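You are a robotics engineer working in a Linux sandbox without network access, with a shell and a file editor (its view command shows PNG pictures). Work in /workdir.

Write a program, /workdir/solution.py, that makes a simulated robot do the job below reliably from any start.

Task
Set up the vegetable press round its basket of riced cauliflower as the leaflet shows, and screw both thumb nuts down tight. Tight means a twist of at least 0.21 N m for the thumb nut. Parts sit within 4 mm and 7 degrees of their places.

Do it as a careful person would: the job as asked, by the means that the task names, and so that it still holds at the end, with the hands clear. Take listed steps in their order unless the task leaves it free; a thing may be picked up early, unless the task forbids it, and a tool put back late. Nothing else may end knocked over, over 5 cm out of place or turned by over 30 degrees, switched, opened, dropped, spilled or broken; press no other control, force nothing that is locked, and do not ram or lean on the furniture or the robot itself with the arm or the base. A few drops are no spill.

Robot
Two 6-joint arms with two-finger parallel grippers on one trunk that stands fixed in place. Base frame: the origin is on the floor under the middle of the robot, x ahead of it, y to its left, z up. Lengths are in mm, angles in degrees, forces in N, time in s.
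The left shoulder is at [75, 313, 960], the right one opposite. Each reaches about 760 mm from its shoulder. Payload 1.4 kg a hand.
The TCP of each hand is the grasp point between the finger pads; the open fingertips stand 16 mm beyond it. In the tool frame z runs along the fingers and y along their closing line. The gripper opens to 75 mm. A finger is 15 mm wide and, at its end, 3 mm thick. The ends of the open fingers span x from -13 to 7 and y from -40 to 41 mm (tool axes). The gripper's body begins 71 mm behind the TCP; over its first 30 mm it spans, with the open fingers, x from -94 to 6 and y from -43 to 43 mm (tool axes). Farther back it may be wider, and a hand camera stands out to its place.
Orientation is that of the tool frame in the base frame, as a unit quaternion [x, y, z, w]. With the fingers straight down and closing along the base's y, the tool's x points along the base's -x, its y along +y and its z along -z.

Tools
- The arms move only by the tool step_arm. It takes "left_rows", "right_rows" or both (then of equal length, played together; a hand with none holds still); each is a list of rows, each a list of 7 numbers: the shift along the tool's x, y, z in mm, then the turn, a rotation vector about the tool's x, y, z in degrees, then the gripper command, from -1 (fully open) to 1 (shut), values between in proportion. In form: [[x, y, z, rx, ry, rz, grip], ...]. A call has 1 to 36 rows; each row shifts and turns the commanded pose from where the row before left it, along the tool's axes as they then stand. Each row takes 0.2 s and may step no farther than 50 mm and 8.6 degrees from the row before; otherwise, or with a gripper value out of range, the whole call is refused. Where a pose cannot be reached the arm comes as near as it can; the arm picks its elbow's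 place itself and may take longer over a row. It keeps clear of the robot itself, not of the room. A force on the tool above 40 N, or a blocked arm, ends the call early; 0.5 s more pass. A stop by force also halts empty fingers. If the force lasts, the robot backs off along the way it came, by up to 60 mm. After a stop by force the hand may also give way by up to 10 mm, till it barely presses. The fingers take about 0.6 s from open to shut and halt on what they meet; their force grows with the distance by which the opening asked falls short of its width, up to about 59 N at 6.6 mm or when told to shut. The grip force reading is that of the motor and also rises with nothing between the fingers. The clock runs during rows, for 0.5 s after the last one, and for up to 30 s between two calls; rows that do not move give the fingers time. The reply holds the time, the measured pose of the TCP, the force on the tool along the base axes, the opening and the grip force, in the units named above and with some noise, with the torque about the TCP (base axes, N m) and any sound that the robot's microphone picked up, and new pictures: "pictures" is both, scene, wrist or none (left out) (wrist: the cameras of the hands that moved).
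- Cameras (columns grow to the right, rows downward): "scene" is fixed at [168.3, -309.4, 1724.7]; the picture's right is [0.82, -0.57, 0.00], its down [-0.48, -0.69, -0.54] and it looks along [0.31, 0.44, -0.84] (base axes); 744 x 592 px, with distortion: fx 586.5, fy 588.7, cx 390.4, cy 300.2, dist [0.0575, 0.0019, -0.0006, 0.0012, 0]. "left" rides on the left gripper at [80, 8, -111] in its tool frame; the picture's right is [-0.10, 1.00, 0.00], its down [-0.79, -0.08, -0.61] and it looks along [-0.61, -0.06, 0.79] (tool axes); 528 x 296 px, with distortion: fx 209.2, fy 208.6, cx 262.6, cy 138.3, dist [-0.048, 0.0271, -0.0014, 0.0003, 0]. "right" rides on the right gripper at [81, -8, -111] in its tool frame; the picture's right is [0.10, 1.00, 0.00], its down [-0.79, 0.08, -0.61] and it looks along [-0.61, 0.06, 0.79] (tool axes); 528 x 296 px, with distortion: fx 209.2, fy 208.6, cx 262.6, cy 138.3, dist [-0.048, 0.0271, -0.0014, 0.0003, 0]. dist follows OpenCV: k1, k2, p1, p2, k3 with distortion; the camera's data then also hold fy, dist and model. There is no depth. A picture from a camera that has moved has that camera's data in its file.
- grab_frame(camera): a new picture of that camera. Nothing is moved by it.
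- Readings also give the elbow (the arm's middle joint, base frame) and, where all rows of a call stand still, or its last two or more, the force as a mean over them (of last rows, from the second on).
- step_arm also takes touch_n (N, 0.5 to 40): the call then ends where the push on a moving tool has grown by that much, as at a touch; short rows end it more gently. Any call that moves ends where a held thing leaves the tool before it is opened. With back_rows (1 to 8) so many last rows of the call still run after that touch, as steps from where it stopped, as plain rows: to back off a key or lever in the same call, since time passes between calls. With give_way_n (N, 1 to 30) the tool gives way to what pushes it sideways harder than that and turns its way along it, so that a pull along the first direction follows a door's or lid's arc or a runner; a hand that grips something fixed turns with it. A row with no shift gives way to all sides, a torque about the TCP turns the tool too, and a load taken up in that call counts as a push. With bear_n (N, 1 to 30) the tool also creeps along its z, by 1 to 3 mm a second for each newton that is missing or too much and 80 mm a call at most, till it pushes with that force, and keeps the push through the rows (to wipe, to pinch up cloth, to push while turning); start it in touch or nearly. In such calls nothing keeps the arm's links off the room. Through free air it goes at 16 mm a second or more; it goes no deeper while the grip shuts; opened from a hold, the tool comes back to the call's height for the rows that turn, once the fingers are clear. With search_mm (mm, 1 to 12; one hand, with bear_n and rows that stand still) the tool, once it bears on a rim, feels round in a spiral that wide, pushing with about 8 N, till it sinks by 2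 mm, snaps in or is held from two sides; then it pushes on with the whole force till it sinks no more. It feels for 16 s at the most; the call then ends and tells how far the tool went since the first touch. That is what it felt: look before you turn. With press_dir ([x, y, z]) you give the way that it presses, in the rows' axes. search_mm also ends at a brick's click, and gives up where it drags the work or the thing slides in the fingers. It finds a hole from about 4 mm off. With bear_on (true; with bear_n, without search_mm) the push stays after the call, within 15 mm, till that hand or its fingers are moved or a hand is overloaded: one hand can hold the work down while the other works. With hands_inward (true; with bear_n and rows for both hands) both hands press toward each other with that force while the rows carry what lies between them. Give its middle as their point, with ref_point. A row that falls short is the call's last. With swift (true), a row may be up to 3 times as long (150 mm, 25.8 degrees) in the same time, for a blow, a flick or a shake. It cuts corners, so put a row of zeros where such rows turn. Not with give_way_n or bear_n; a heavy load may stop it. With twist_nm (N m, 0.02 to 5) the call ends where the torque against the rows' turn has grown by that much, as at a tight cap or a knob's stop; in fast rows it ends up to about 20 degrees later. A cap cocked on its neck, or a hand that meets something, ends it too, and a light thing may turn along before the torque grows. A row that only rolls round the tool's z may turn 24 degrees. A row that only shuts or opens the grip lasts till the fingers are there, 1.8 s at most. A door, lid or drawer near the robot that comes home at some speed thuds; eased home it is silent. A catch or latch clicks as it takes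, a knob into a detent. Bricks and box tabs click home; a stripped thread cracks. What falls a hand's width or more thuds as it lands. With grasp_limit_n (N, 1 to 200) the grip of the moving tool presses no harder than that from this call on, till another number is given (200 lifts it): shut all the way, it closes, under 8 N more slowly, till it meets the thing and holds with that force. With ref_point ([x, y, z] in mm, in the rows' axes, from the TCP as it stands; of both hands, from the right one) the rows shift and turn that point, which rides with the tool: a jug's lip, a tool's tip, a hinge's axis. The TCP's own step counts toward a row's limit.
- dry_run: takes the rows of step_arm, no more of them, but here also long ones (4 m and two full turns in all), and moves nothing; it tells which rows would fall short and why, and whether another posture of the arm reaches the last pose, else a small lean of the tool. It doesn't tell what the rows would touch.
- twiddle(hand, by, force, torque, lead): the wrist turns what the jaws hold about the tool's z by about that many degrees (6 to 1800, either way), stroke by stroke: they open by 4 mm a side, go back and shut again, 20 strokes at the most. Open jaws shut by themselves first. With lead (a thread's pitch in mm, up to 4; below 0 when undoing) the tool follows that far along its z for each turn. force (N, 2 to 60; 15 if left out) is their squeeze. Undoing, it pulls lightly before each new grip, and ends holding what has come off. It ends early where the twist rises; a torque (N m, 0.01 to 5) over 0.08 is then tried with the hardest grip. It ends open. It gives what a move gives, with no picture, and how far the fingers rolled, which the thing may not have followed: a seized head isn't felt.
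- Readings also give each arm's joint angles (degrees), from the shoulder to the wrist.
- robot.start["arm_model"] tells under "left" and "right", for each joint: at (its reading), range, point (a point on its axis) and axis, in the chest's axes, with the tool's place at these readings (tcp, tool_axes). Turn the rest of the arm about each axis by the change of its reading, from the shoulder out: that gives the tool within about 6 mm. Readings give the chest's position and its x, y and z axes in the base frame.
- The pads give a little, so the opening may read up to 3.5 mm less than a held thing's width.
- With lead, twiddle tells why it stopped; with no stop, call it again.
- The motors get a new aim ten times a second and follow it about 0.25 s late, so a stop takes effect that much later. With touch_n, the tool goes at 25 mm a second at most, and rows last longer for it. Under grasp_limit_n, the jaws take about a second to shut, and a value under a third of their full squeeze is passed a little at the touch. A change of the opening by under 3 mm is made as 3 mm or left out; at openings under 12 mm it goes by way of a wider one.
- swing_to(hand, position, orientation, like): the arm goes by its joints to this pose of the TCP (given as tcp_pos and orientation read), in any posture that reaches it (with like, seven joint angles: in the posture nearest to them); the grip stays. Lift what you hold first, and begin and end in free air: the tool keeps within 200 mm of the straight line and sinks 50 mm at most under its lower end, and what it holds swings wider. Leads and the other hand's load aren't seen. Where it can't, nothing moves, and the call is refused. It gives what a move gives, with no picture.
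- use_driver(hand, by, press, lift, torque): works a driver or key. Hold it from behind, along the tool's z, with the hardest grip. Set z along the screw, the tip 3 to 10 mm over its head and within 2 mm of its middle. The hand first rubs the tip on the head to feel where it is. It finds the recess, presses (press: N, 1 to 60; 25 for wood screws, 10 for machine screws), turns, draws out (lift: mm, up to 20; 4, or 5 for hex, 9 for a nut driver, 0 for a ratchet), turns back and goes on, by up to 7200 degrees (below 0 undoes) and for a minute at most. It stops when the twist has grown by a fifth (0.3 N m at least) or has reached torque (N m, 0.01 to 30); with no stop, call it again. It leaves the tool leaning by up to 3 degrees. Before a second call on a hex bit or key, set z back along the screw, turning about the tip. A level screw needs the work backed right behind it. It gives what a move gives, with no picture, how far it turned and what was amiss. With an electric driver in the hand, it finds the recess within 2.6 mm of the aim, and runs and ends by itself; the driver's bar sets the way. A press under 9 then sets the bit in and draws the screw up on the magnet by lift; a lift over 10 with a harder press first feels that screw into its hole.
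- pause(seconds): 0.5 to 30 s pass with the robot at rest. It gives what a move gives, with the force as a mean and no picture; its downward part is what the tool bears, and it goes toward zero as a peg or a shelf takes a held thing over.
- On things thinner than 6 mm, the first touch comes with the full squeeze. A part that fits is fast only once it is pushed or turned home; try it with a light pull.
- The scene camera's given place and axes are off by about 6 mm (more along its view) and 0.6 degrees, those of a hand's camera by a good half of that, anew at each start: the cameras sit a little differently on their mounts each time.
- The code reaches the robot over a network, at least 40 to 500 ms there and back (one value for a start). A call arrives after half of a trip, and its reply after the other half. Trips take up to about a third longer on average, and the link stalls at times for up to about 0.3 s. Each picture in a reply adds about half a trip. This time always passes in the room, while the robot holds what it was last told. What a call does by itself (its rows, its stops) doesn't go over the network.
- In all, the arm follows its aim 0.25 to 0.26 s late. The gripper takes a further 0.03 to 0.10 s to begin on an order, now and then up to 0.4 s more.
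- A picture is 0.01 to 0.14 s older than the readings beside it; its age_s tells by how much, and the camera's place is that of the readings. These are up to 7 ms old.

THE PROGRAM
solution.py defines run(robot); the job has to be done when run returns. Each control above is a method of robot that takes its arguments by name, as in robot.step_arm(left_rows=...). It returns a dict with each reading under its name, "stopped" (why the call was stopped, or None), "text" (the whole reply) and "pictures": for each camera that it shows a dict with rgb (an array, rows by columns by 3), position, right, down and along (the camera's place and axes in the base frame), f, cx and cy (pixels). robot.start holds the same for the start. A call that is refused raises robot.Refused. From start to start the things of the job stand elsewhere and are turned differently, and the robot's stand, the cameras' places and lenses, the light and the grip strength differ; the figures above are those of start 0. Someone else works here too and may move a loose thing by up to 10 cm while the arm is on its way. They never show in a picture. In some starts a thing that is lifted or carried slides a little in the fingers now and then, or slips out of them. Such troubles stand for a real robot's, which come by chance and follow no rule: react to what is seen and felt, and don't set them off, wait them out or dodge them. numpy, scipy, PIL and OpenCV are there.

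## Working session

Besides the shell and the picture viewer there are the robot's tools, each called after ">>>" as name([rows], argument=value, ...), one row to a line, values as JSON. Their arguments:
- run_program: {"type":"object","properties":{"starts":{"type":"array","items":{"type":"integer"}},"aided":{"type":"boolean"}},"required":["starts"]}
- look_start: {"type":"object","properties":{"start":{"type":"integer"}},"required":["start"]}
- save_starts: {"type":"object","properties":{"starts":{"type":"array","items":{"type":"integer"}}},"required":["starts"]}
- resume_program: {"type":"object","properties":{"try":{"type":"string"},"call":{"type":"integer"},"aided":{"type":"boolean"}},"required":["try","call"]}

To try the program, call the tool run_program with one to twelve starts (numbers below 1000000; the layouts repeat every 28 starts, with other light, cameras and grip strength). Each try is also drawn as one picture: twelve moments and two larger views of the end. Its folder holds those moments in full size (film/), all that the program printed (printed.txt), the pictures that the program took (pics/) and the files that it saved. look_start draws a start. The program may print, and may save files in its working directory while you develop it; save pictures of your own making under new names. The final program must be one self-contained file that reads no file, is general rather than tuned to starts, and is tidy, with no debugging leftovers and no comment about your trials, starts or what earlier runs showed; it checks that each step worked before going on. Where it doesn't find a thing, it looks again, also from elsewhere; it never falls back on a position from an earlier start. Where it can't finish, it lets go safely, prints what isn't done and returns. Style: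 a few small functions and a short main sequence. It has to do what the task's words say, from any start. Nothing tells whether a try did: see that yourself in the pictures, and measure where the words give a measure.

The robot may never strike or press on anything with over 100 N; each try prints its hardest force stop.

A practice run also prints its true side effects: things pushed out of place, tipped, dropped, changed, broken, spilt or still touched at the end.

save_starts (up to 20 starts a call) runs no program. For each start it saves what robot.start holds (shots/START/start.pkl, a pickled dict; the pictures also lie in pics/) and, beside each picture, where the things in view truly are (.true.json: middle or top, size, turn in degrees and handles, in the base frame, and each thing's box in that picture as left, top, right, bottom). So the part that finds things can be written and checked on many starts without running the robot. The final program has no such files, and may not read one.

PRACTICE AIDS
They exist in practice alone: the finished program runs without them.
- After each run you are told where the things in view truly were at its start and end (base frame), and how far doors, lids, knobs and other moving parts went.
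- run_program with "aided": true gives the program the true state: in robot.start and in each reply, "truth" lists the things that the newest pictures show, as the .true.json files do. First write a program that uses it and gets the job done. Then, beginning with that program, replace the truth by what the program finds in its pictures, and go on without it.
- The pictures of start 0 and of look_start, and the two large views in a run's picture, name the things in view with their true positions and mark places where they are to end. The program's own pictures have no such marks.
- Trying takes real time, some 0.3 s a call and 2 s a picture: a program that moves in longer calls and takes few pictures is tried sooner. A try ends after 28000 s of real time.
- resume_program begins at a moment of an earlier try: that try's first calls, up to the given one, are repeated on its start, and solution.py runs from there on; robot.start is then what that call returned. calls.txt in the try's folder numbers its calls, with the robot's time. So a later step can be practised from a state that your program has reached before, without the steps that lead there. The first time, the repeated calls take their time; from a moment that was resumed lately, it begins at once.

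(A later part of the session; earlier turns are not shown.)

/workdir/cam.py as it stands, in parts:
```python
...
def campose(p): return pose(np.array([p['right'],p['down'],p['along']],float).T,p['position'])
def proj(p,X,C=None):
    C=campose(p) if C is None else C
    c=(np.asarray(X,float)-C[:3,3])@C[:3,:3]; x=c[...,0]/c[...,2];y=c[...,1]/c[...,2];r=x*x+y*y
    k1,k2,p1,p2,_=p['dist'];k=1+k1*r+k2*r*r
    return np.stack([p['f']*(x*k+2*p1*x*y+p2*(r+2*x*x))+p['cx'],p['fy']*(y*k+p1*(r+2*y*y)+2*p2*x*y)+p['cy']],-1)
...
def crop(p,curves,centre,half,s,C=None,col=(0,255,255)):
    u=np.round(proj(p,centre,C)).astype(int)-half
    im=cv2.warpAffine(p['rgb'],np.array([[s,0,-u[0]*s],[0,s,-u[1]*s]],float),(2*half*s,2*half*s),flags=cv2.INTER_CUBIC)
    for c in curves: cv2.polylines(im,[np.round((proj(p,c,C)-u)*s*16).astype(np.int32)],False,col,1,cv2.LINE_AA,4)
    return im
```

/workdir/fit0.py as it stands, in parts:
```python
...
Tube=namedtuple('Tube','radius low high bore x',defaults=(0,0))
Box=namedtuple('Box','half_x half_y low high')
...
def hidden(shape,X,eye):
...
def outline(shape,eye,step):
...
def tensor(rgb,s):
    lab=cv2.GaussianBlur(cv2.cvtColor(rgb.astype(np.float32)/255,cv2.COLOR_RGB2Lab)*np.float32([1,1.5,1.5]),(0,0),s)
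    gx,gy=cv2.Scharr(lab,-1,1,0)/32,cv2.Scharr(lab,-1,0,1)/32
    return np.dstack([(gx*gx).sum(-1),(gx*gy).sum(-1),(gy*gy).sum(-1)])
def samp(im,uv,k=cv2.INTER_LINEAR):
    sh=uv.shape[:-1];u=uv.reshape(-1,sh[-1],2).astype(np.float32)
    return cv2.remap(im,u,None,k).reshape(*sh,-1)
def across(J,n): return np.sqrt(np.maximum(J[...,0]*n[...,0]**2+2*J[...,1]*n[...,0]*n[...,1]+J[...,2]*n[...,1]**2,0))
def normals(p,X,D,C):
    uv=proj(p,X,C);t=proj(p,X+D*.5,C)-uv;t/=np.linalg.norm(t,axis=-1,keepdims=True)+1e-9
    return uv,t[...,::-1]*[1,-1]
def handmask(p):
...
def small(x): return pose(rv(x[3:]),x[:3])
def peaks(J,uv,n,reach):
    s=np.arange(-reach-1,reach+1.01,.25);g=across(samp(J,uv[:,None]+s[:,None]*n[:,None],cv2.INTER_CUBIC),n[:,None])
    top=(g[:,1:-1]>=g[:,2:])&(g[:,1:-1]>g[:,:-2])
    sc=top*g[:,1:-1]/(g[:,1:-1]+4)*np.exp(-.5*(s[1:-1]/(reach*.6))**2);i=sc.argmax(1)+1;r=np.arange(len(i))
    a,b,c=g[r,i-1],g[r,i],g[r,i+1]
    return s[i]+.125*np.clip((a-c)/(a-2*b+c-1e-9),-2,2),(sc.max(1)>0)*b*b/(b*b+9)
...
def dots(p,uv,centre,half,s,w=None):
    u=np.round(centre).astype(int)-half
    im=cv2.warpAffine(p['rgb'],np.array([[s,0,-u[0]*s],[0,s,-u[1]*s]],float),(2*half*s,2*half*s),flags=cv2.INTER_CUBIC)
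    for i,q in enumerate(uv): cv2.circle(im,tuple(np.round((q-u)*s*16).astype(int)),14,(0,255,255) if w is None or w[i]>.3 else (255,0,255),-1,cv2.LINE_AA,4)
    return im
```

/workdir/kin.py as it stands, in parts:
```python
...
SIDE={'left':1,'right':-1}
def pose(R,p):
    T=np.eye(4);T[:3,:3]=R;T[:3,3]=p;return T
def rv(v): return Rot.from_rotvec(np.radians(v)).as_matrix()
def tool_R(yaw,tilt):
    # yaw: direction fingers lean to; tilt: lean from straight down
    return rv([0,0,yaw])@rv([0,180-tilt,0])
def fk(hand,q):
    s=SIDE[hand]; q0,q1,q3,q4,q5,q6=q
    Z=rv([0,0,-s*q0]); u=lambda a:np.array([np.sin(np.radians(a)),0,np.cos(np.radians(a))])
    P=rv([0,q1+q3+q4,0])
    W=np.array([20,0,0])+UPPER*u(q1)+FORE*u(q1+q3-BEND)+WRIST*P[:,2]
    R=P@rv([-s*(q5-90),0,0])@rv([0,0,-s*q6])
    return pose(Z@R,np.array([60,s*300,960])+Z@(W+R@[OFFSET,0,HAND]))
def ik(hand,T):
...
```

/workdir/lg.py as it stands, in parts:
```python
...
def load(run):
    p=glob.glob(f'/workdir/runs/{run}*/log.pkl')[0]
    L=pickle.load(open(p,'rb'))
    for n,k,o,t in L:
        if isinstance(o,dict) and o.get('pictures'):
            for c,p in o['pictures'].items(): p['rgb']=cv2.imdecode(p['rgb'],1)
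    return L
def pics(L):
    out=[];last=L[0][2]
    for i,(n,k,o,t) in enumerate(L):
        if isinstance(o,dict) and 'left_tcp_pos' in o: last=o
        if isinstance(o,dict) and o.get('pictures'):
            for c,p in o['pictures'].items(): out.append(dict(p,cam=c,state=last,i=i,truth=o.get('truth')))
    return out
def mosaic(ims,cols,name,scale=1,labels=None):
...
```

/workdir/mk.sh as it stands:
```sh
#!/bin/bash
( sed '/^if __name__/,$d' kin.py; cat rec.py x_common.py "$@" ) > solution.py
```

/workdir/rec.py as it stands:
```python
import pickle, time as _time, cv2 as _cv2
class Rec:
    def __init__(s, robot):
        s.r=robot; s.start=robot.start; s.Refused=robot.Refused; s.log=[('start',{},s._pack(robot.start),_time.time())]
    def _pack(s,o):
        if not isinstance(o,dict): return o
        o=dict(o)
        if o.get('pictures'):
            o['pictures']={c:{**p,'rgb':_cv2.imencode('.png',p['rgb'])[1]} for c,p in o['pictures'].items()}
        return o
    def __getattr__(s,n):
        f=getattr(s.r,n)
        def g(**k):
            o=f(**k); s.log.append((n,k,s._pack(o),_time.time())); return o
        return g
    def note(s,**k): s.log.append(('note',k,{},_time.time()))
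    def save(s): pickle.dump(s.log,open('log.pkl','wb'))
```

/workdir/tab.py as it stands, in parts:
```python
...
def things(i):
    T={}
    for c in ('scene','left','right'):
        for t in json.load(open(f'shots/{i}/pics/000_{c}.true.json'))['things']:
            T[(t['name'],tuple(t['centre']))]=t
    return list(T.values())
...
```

View /workdir/v/a.png

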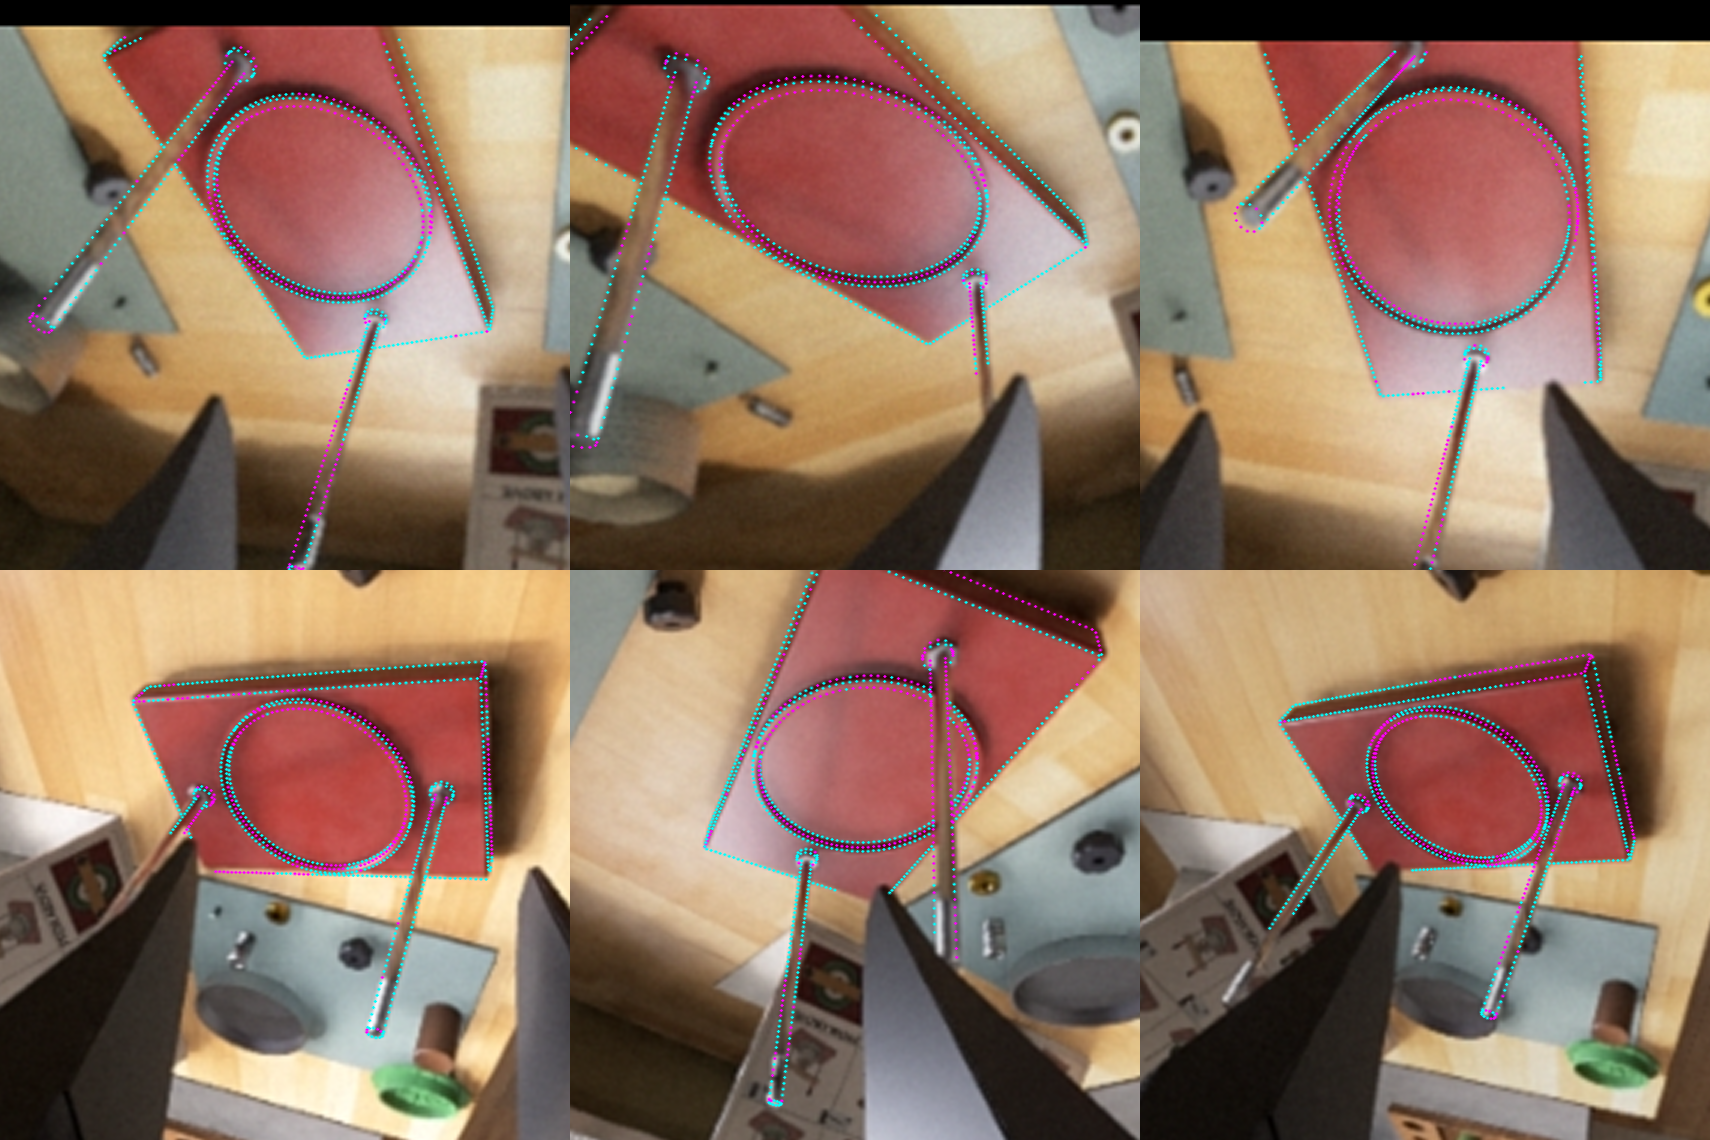

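```bash
cd /workdir
cat > x_common.py <<'E'
OFF={'left':np.array([-0.39,-1.77,3.,-2.61,-1.11,0.96]),'right':np.array([0.28,0.47,0.15,2.6,3.57,-1.37])}
class Arm:
    def __init__(s,robot,hand):
        s.r=robot;s.h=hand;s.o=robot.start;s.grip=-1.
    @property
    def read(s): return pose(Rot.from_quat(s.o[s.h+'_orientation']).as_matrix(),s.o[s.h+'_tcp_pos'])
    @property
    def T(s): return fk(s.h,ik(s.h,s.read)[0]+OFF[s.h])
    def rows(s,A,B,step=35,turn=7):
        w=Rot.from_matrix(A[:3,:3].T@B[:3,:3]).as_rotvec(degrees=True); d=B[:3,3]-A[:3,3]
        n=int(max(1,np.ceil(np.linalg.norm(d)/step),np.ceil(np.linalg.norm(w)/turn)))
        return [[*map(float,(A[:3,:3]@rv(w*i/n)).T@d/n),*map(float,w/n),s.grip] for i in range(n)]
    def play(s,rows,**k):
        for i in range(0,len(rows),36):
            s.o=s.r.step_arm(**{s.h+'_rows':rows[i:i+36]},**k)
            if s.o['stopped']: print('STOP',s.o['stopped']);break
        return s.o
    def err(s,B):
        A=s.T; return (B[:3,3]-A[:3,3]).round(1),Rot.from_matrix(B[:3,:3]@A[:3,:3].T).as_rotvec(degrees=True).round(1)
    def go(s,B,fix=0,step=35,**k):
        q,m=ik(s.h,B)
        if m<0: print('UNREACHABLE',q.round(),m)
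        B=fk(s.h,q-OFF[s.h])
        s.play(s.rows(s.read,B,step),**k)
        for i in range(fix): s.play(s.rows(s.read,B))
    def over(s,B,z=1030,fix=1,**k):
        A=s.T;A[2,3]=max(z,A[2,3]);s.go(A);C=B.copy();C[2,3]=max(z,B[2,3]);s.go(C);s.go(B,fix,**k)
    def look(s): return s.r.grab_frame(camera=s.h)
    def width(s,w,**k):
        s.grip=float(1-2*w/75); s.play([[0,0,0,0,0,0,s.grip]],**k); return s.o[s.h+'_width']
    def say(s,t=''): print(t,s.T[:3,3].round(1),s.o[s.h+'_wrist_force'],s.o[s.h+'_wrist_torque'],s.o[s.h+'_width'],s.o[s.h+'_gripper_force'],'call',len(s.r.log)-1,[l for l in s.o['text'].split('\n') if not l.startswith(('left','right','chest','time'))])
def radial(h,p): return np.degrees(np.arctan2(p[1]-SIDE[h]*300,p[0]-60))
def up(T,d): T=T.copy();T[2,3]+=d;return T
def run(robot):
    r=Rec(robot)
    try: main(r)
    finally: r.save()
E
cat > x2.py <<'E'
def main(r):
    L,R=Arm(r,'left'),Arm(r,'right')
    home={'left':pose(tool_R(20,15),[300,400,1050]),'right':pose(tool_R(-20,15),[300,-400,1050])}
    for a in (L,R): a.over(home[a.h],fix=0)
    def shots(a,p,views,z=930):
        for yaw,tilt,back,h in views:
            Rm=tool_R(radial(a.h,p)+yaw,tilt); u=rv([0,0,radial(a.h,p)+yaw])[:,0]
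            T=pose(Rm,np.array(p)+u*back+[0,0,h])
            if ik(a.h,T)[1]<4: print('skip',p,yaw,tilt);continue
            a.over(T,z,fix=0);a.look()
    shots(L,[298,484,772],[(0,0,30,40),(40,30,30,60)])
    shots(L,[294,323,808],[(0,0,20,40),(0,30,20,50)])
    shots(L,[388,241,769],[(-30,0,20,35),(-30,30,10,40)])
    shots(L,[468,218,757],[(-20,0,20,35),(-20,30,10,40)])
    shots(L,[503,268,784],[(0,15,20,35),(-20,30,10,30)])
    shots(L,[505,391,772],[(0,15,0,50),(0,30,0,60)])
    L.over(pose(tool_R(0,0),[330,400,900]),930)
    for w in (75,50,25,0,75): L.width(w);L.look()
    L.over(home['left'])
    shots(R,[332,-242,782],[(0,0,20,35),(0,30,20,45)])
    shots(R,[405,-100,772],[(-20,0,20,35),(0,30,10,40)])
    shots(R,[543,-263,822],[(0,20,20,40),(0,35,10,60)])
    shots(R,[418,-408,768],[(0,0,0,80),(50,20,0,80)])
    R.over(pose(tool_R(0,0),[330,-300,900]),930)
    for w in (75,50,25,0,75): R.width(w);R.look()
    # rod close-ups, and one hand seen by the other
    p=np.array([426,58,975.])+95*rv([0,0,-167])[:,0]
    shots(R,p,[(0,30,10,30),(0,50,10,25),(-30,45,10,25)],1030)
    R.over(pose(tool_R(70,50),[300,-130,1080]))
    for yaw in (-90,0,-45,70):
        T=pose(tool_R(yaw,15),[270,100,1060]); print(ik('left',T))
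        L.over(T,fix=1);R.look();r.grab_frame(camera='scene')
E
./mk.sh x2.py
```

```text
(no output)
```

>>> run_program(starts=[13])

```text
start 13: the program ran to its end; ended at 198 s after 158 calls; force stops 0; side effects: none; picture: runs/005_start13/film.png
truly, at the start (base frame, mm): press base middle [426.0, 58.0, 857.0], turned -167.0 degrees; drip pan middle [505.0, 391.0, 760.0], turned -92.0 degrees; drain grid middle [298.0, 484.0, 760.0], turned 87.0 degrees; press basket middle [543.0, -263.0, 785.0], turned -1.0 degrees; press plate middle [332.0, -242.0, 765.0], turned -92.0 degrees; pusher block middle [294.0, 323.0, 778.0], turned -170.0 degrees; cross bar middle [418.0, -408.0, 754.0], turned 6.0 degrees; spring middle [503.0, 268.0, 766.0], turned 51.0 degrees; spring collar middle [468.0, 218.0, 752.0], turned 105.0 degrees; spring middle [589.0, -173.0, 748.0], turned -88.0 degrees; spring collar middle [257.0, -114.0, 752.0], turned -36.0 degrees; thumb nut middle [388.0, 241.0, 758.0], turned -92.0 degrees; thumb nut middle [405.0, -100.0, 754.0], turned 132.0 degrees; parts board middle [422.0, 340.0, 751.0], turned -92.0 degrees; parts board middle [397.0, -249.0, 751.0], turned -92.0 degrees; press leaflet middle [717.0, 355.0, 873.0], turned -90.0 degrees
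truly, at the end (base frame, mm): press base middle [426.0, 58.0, 857.0], turned -167.0 degrees; drip pan middle [505.0, 391.0, 760.0], turned -92.0 degrees; drain grid middle [298.0, 484.0, 760.0], turned 87.0 degrees; press basket middle [543.0, -263.0, 785.0], turned -1.0 degrees; press plate middle [332.0, -242.0, 765.0], turned -92.0 degrees; pusher block middle [294.0, 323.0, 778.0], turned -170.0 degrees; cross bar middle [418.0, -408.0, 754.0], turned 6.0 degrees; spring middle [503.0, 268.0, 766.0], turned 51.0 degrees; spring collar middle [468.0, 218.0, 752.0], turned 105.0 degrees; spring middle [589.0, -173.0, 748.0], turned -88.0 degrees; spring collar middle [257.0, -114.0, 752.0], turned -36.0 degrees; thumb nut middle [388.0, 241.0, 758.0], turned -92.0 degrees; thumb nut middle [405.0, -100.0, 754.0], turned 132.0 degrees; parts board middle [397.0, -249.0, 751.0], turned -92.0 degrees; parts board middle [422.0, 340.0, 751.0], turned -92.0 degrees
UNREACHABLE [ 0.  9. 84. 90. 93. -2.] -1.841388729866523
UNREACHABLE [ 14.  54.  37.  88.  90. -18.] -0.3168459953690217
UNREACHABLE [-18.  13.  78.  88.  90. -18.] -0.45488506561102326
UNREACHABLE [ 0. 10. 82. 88. 90.  0.] -0.17728229638127857
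(array([ 43.51519316,   3.74812955,  81.26633376,  84.53226548,
        79.18179275, -45.49227614]), array(3.46773452))
(array([ 43.68627821,   3.58996353,  81.46510273,  83.97903064,
       100.29804874,  42.69513643]), array(4.02096936))
(array([43.59986652,  2.34782772, 83.05741415, 79.59903487, 89.63765244,
       -1.35244312]), array(8.40096513))
(array([ 43.71344822,   8.79840958,  75.41271315, 101.93928974,
       103.70756924, 114.45339716]), array(-13.93928974))
UNREACHABLE [ 44.   9.  75. 102. 104. 114.] -13.939289737917434
UNREACHABLE [ 44.   9.  75. 102. 104. 114.] -13.939289737917434
```

```bash
cd /workdir; python3 -c "
from lg import *
L=load('005');P=pics(L)[3:]
print(len(P),[(i,p['cam']) for i,p in enumerate(P)])
W=[p for p in P if p['cam']!='scene']
ii=[0,1,2,3,4,5,6,7,8,9,10,11,17,18,19,20,21,22,23,24]
mosaic([W[i]['rgb'][0:200,160:380] for i in ii],5,'a',1.8,ii)
mosaic([p['rgb'] for p in W[-7:]]+[W[15]['rgb'],W[28]['rgb']],3,'b',1.25)
"
```

```text
41 [(0, 'left'), (1, 'left'), (2, 'left'), (3, 'left'), (4, 'left'), (5, 'left'), (6, 'left'), (7, 'left'), (8, 'left'), (9, 'left'), (10, 'left'), (11, 'left'), (12, 'left'), (13, 'left'), (14, 'left'), (15, 'left'), (16, 'left'), (17, 'right'), (18, 'right'), (19, 'right'), (20, 'right'), (21, 'right'), (22, 'right'), (23, 'right'), (24, 'right'), (25, 'right'), (26, 'right'), (27, 'right'), (28, 'right'), (29, 'right'), (30, 'right'), (31, 'right'), (32, 'right'), (33, 'right'), (34, 'scene'), (35, 'right'), (36, 'scene'), (37, 'right'), (38, 'scene'), (39, 'right'), (40, 'scene')]
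```

View /workdir/v/a.png

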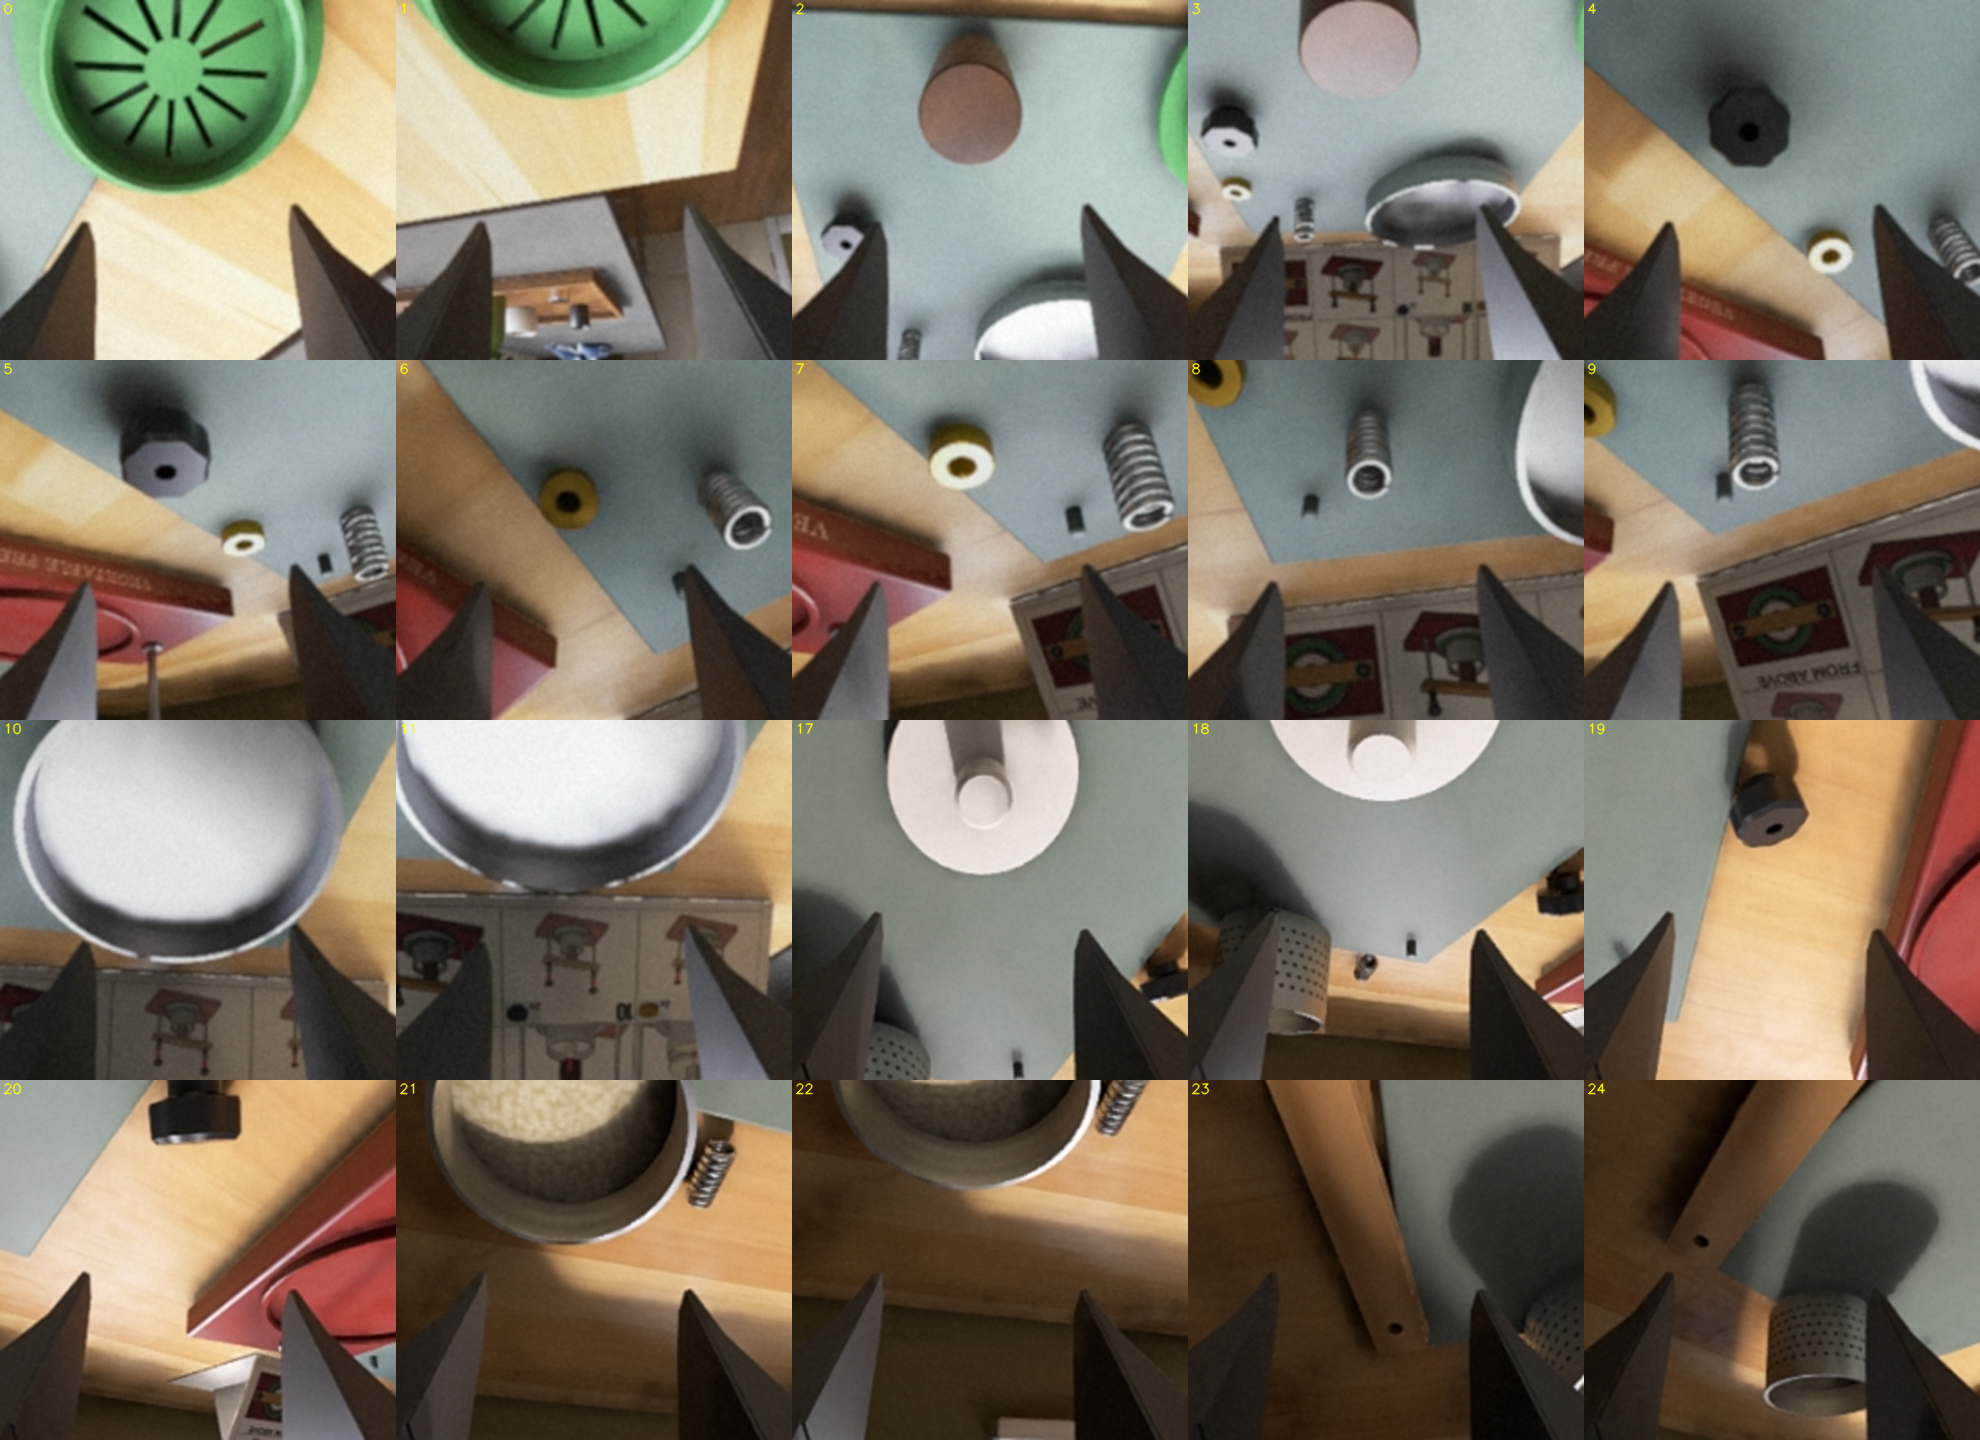

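View /workdir/v/b.png

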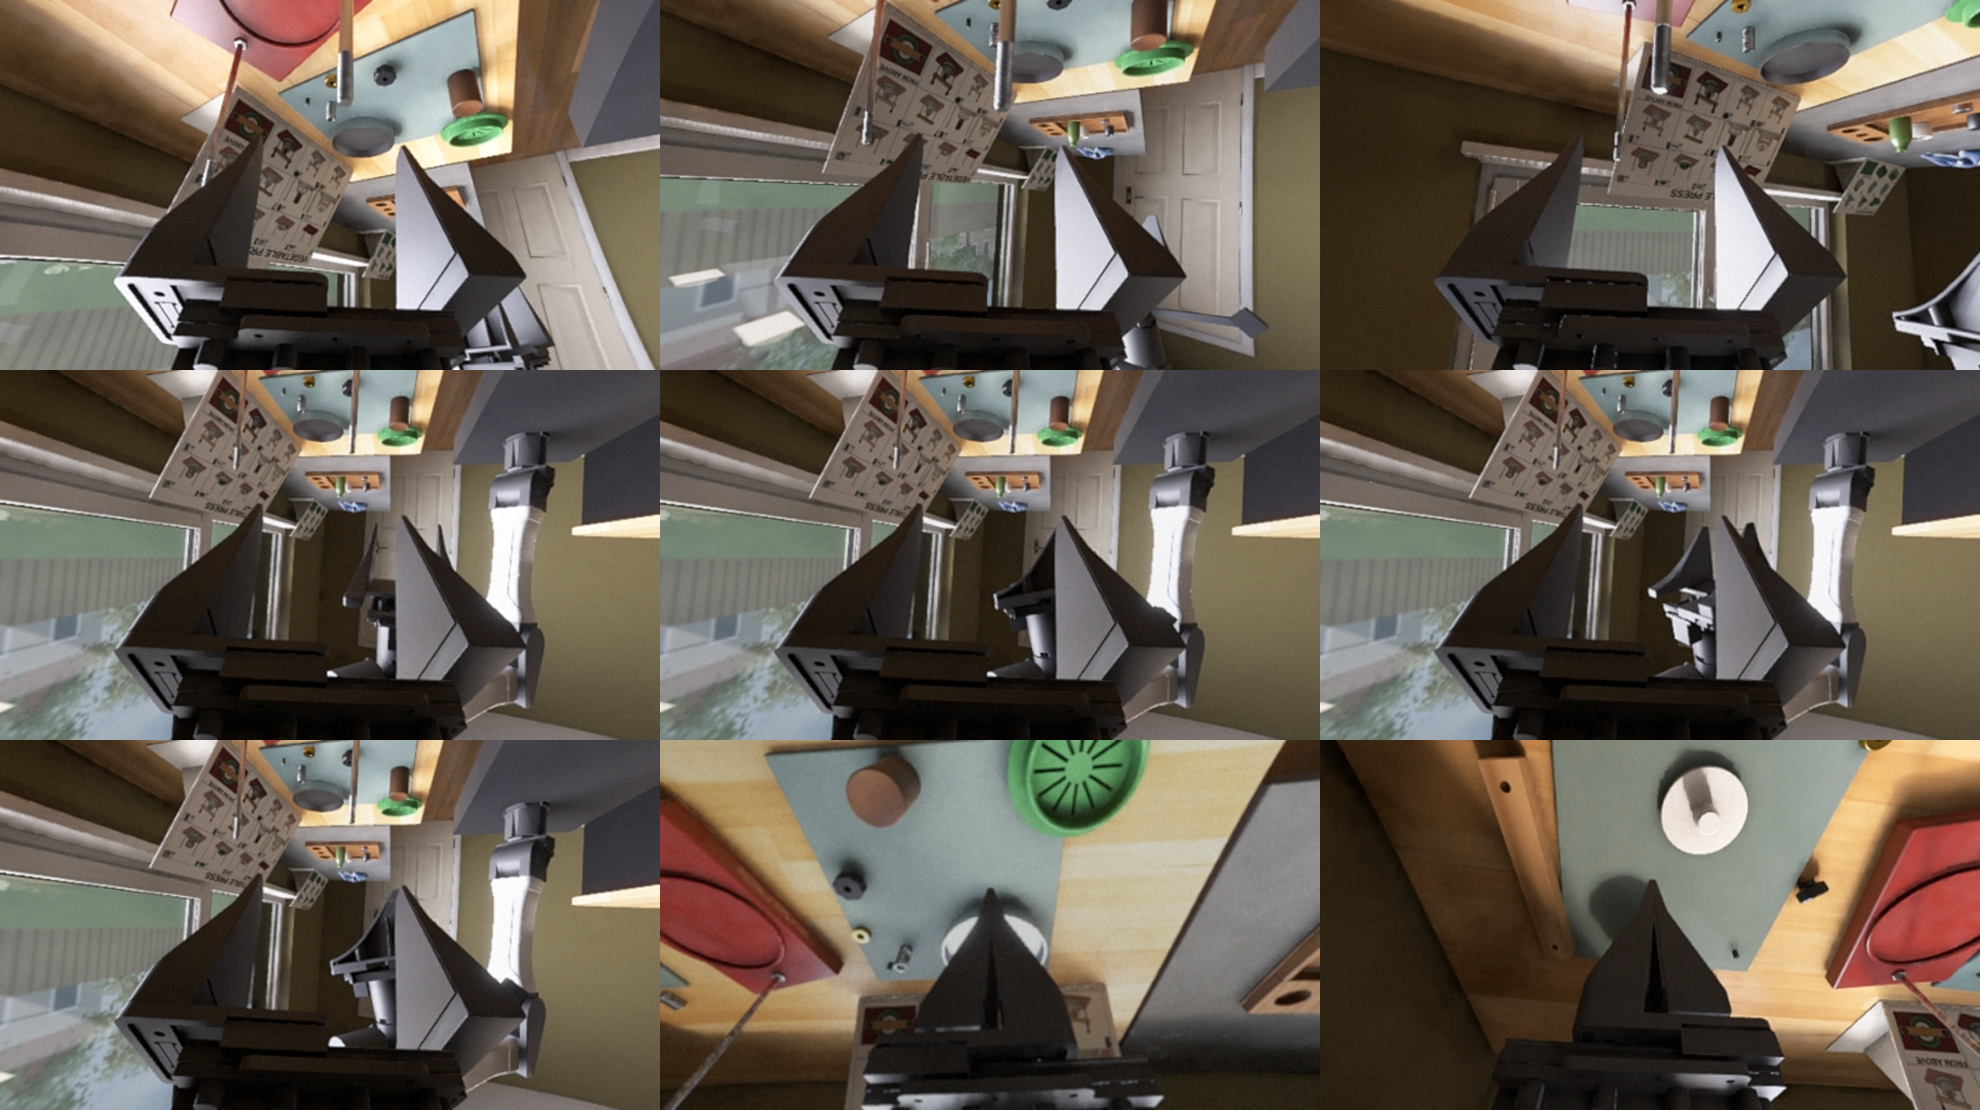

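```bash
cd /workdir; cat > t3.py <<'E'
from lg import *;from cam import *
ims=[]
for i,h in ((18,'left'),(8,'left'),(6,'left'),(20,'left')):
    d=pickle.load(open(f'shots/{i}/start.pkl','rb'));p=d['pictures']['scene']
    T=pose(Rot.from_quat(d[h+'_orientation']).as_matrix(),d[h+'_tcp_pos'])
    def rect(x0,x1,y0,y1,z): return np.array([[x0,y0,z],[x1,y0,z],[x1,y1,z],[x0,y1,z],[x0,y0,z]])
    cs=[rect(-13,7,-40,41,16),rect(-94,6,-43,43,-71),seg([-44,0,-71],[-44,0,-240]),seg([-44,0,-111],[80,8,-111])]
    ims.append(crop(p,[tf(T,c) for c in cs],tf(T,[-20,0,-90]),150,3))
mosaic(ims,2,'a')
E
python3 t3.py
```

```text
(no output)
```

View /workdir/v/a.png

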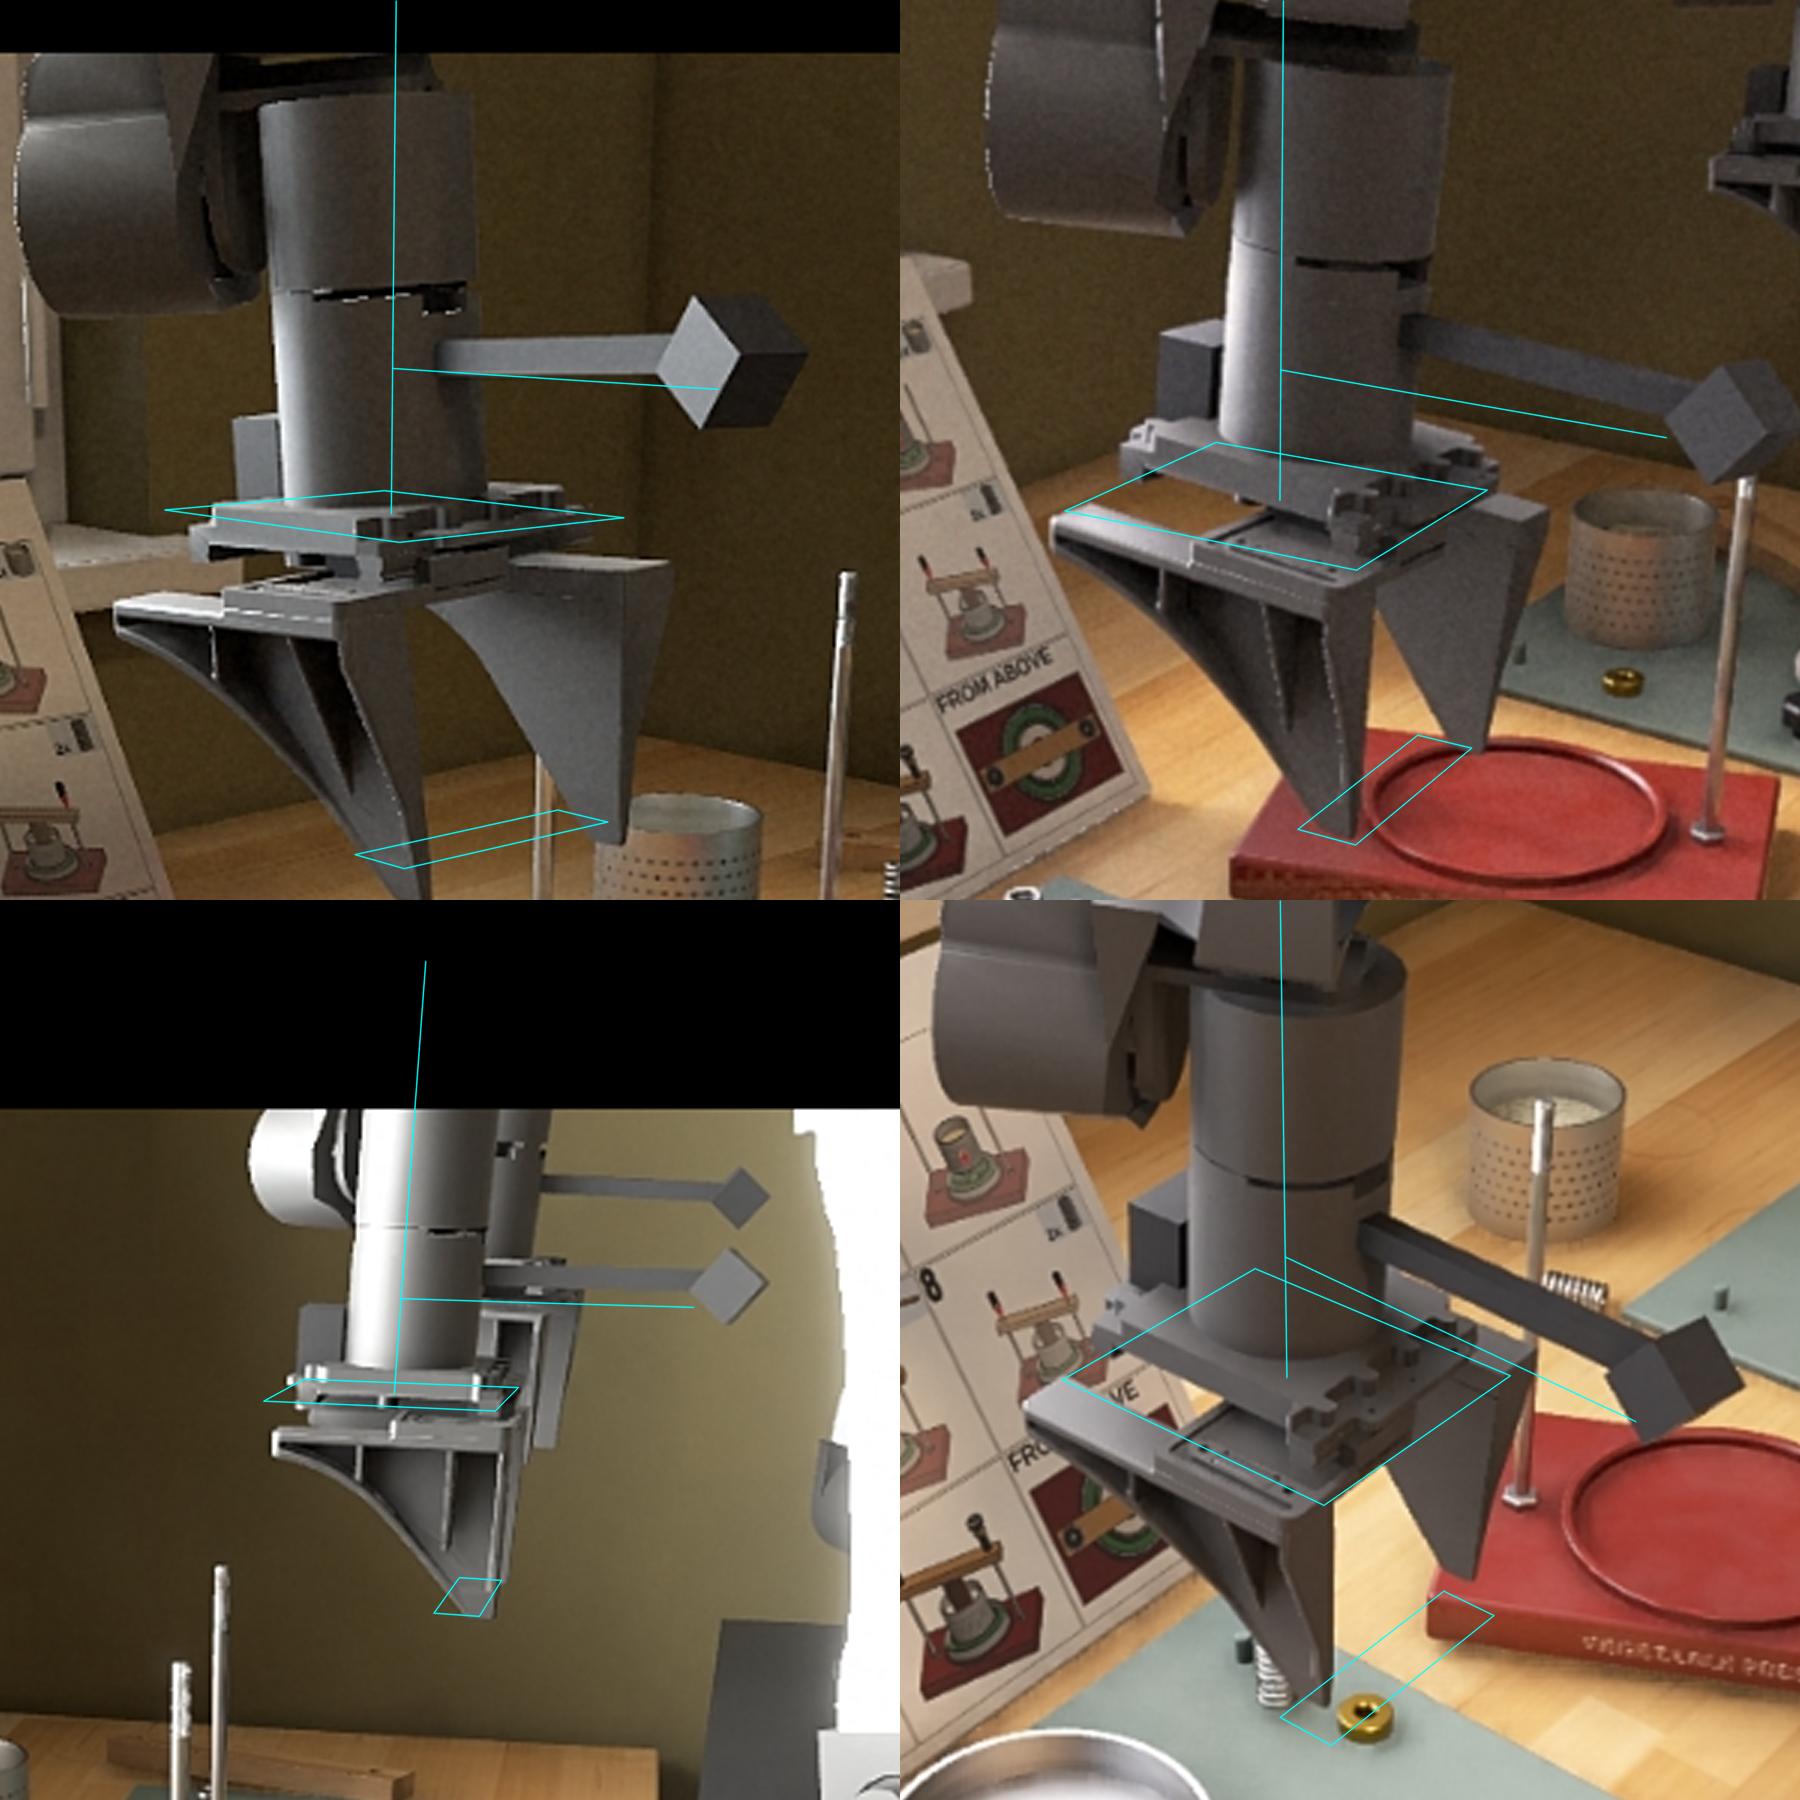

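```bash
cd /workdir
cat > geo.py <<'E'
from lg import *;from fit0 import *;from tab import things
import fit0
def raw(shape,eye,step):
    h=fit0.hidden;fit0.hidden=lambda s,X,e:np.zeros(len(X),bool)
    X,D,K=outline(shape,eye,step);fit0.hidden=h;return X,D,K
def bundle(obs,mk,g,gs,step=3,sig=[10,10,10,1,1,1],reaches=(3,2.5,2,1.5,1.5,1.5,1.2,1.2),show='a',half=100,zoom=3,cen=[0,0,100],skip=None):
    # obs: list of [p,C(object frame)]
    g=np.array(g,float);g0=g.copy();gs=np.array(gs,float);acc=[np.zeros(6) for o in obs]
    for p,C in obs:
        if 'J' not in p: p['J']=tensor(p['rgb'],.6);p['M']=handmask(p)
    S=np.diag(1/np.array(sig,float)**2)
    for reach in reaches:
        H=np.diag(gs**-2);b=-(g-g0)/gs**2;keep=[];ims=[]
        for k,(p,C) in enumerate(obs):
            sh=mk(g);X,D,K=raw(sh,C[:3,3],step*1.0137);uv,n=normals(p,X,D,C);M=p['M']
            G=np.stack([((proj(p,raw(mk(g+e*1e-4),C[:3,3],step*1.0137)[0],C)-uv)*n).sum(1)/1e-4 for e in np.eye(len(g))],1)
            ok=~hidden(sh,X,C[:3,3])&(uv>3).all(1)&(uv<[M.shape[1]-4,M.shape[0]-4]).all(1)&(samp(M,uv[None],0)[0,:,0]==0)
            if skip: ok&=~np.isin(K,skip)
            X,uv,n,G=X[ok],uv[ok],n[ok],G[ok]
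            if len(X)<10: keep.append(None);continue
            o,w=peaks(p['J'],uv,n,reach);W=.2*w/(1+(o/(reach*.4))**2)
            A=np.stack([((proj(p,X,np.linalg.inv(small(e*.02))@C)-uv)*n).sum(1)/.02 for e in np.eye(6)],1)
            Ai=np.linalg.inv(A.T*W@A+S);B=A.T*W@G;c=A.T*W@o-S@acc[k]
            H+=G.T*W@G-B.T@Ai@B;b+=G.T*W@o-B.T@Ai@c;keep.append((Ai,B,c));ims.append(dots(p,uv,proj(p,cen,C),half,zoom,W*5))
        d=np.linalg.solve(H,b);g+=d
        for k,kp in enumerate(keep):
            if kp: x=kp[0]@(kp[2]-kp[1]@d);acc[k]+=x;obs[k][1]=np.linalg.inv(small(x))@obs[k][1]
    print(g.round(2),np.sqrt(np.diag(np.linalg.inv(H))).round(2))
    return g,ims
def scene_obs(name,starts,z,shape,coarse=True):
    obs=[]
    for i in starts:
        p=pickle.load(open(f'shots/{i}/start.pkl','rb'))['pictures']['scene']
        for t in things(i):
            if t['name']!=name or t['tilt']:continue
            T=pose(rv([0,0,t['yaw']]),[*t['centre'][:2],t['foot_top_z'][0]])
            C=np.linalg.inv(T)@campose(p);X,D,K=outline(shape,C[:3,3],2);uv,n=normals(p,X,D,C)
            g=np.mgrid[-18:19,-18:19].reshape(2,-1).T;j=samp(tensor(p['rgb'],1),uv+g[:,None]);e=np.maximum(across(j,n)-across(j,n[:,::-1]*[1,-1]),0);sc=(e/(e+2)).mean(1)
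            s=g[sc.argmax()]*np.linalg.norm(C[:3,3])/p['f'];C[:3,3]-=C[:3,:2]@s
            obs.append([p,C,sc.max()])
    obs.sort(key=lambda o:-o[2]);return [o[:2] for o in obs]
if __name__=='__main__':
    def mk(g): return [Box(g[0],g[1],0,g[2]),Tube(g[3],g[2],g[2]+g[5],g[4]),Tube(g[6],g[2],g[8],0,g[7]),Tube(g[6],g[2],g[8],0,-g[7]),Tube(g[9],g[2],g[2]+g[10],0,g[7]),Tube(g[9],g[2],g[2]+g[10],0,-g[7])]
    g=[125,80,25,74,69.5,5,4,95,235,8,4]
    obs=scene_obs('press base',range(28),0,mk(g))[:18]
    g,ims=bundle(obs,mk,g,[.3,.3,3,3,3,3,1,3,.3,2,2],sig=[25,25,25,1,1,1],half=90)
    mosaic(ims[:6],3,'a')
E
python3 geo.py
```

```text
[124.99  79.97  23.11  73.13  71.68   5.29   3.87  96.13 234.91   7.72
   5.59] [0.21 0.17 0.23 0.17 0.18 0.16 0.07 0.19 0.28 0.22 0.45]
```

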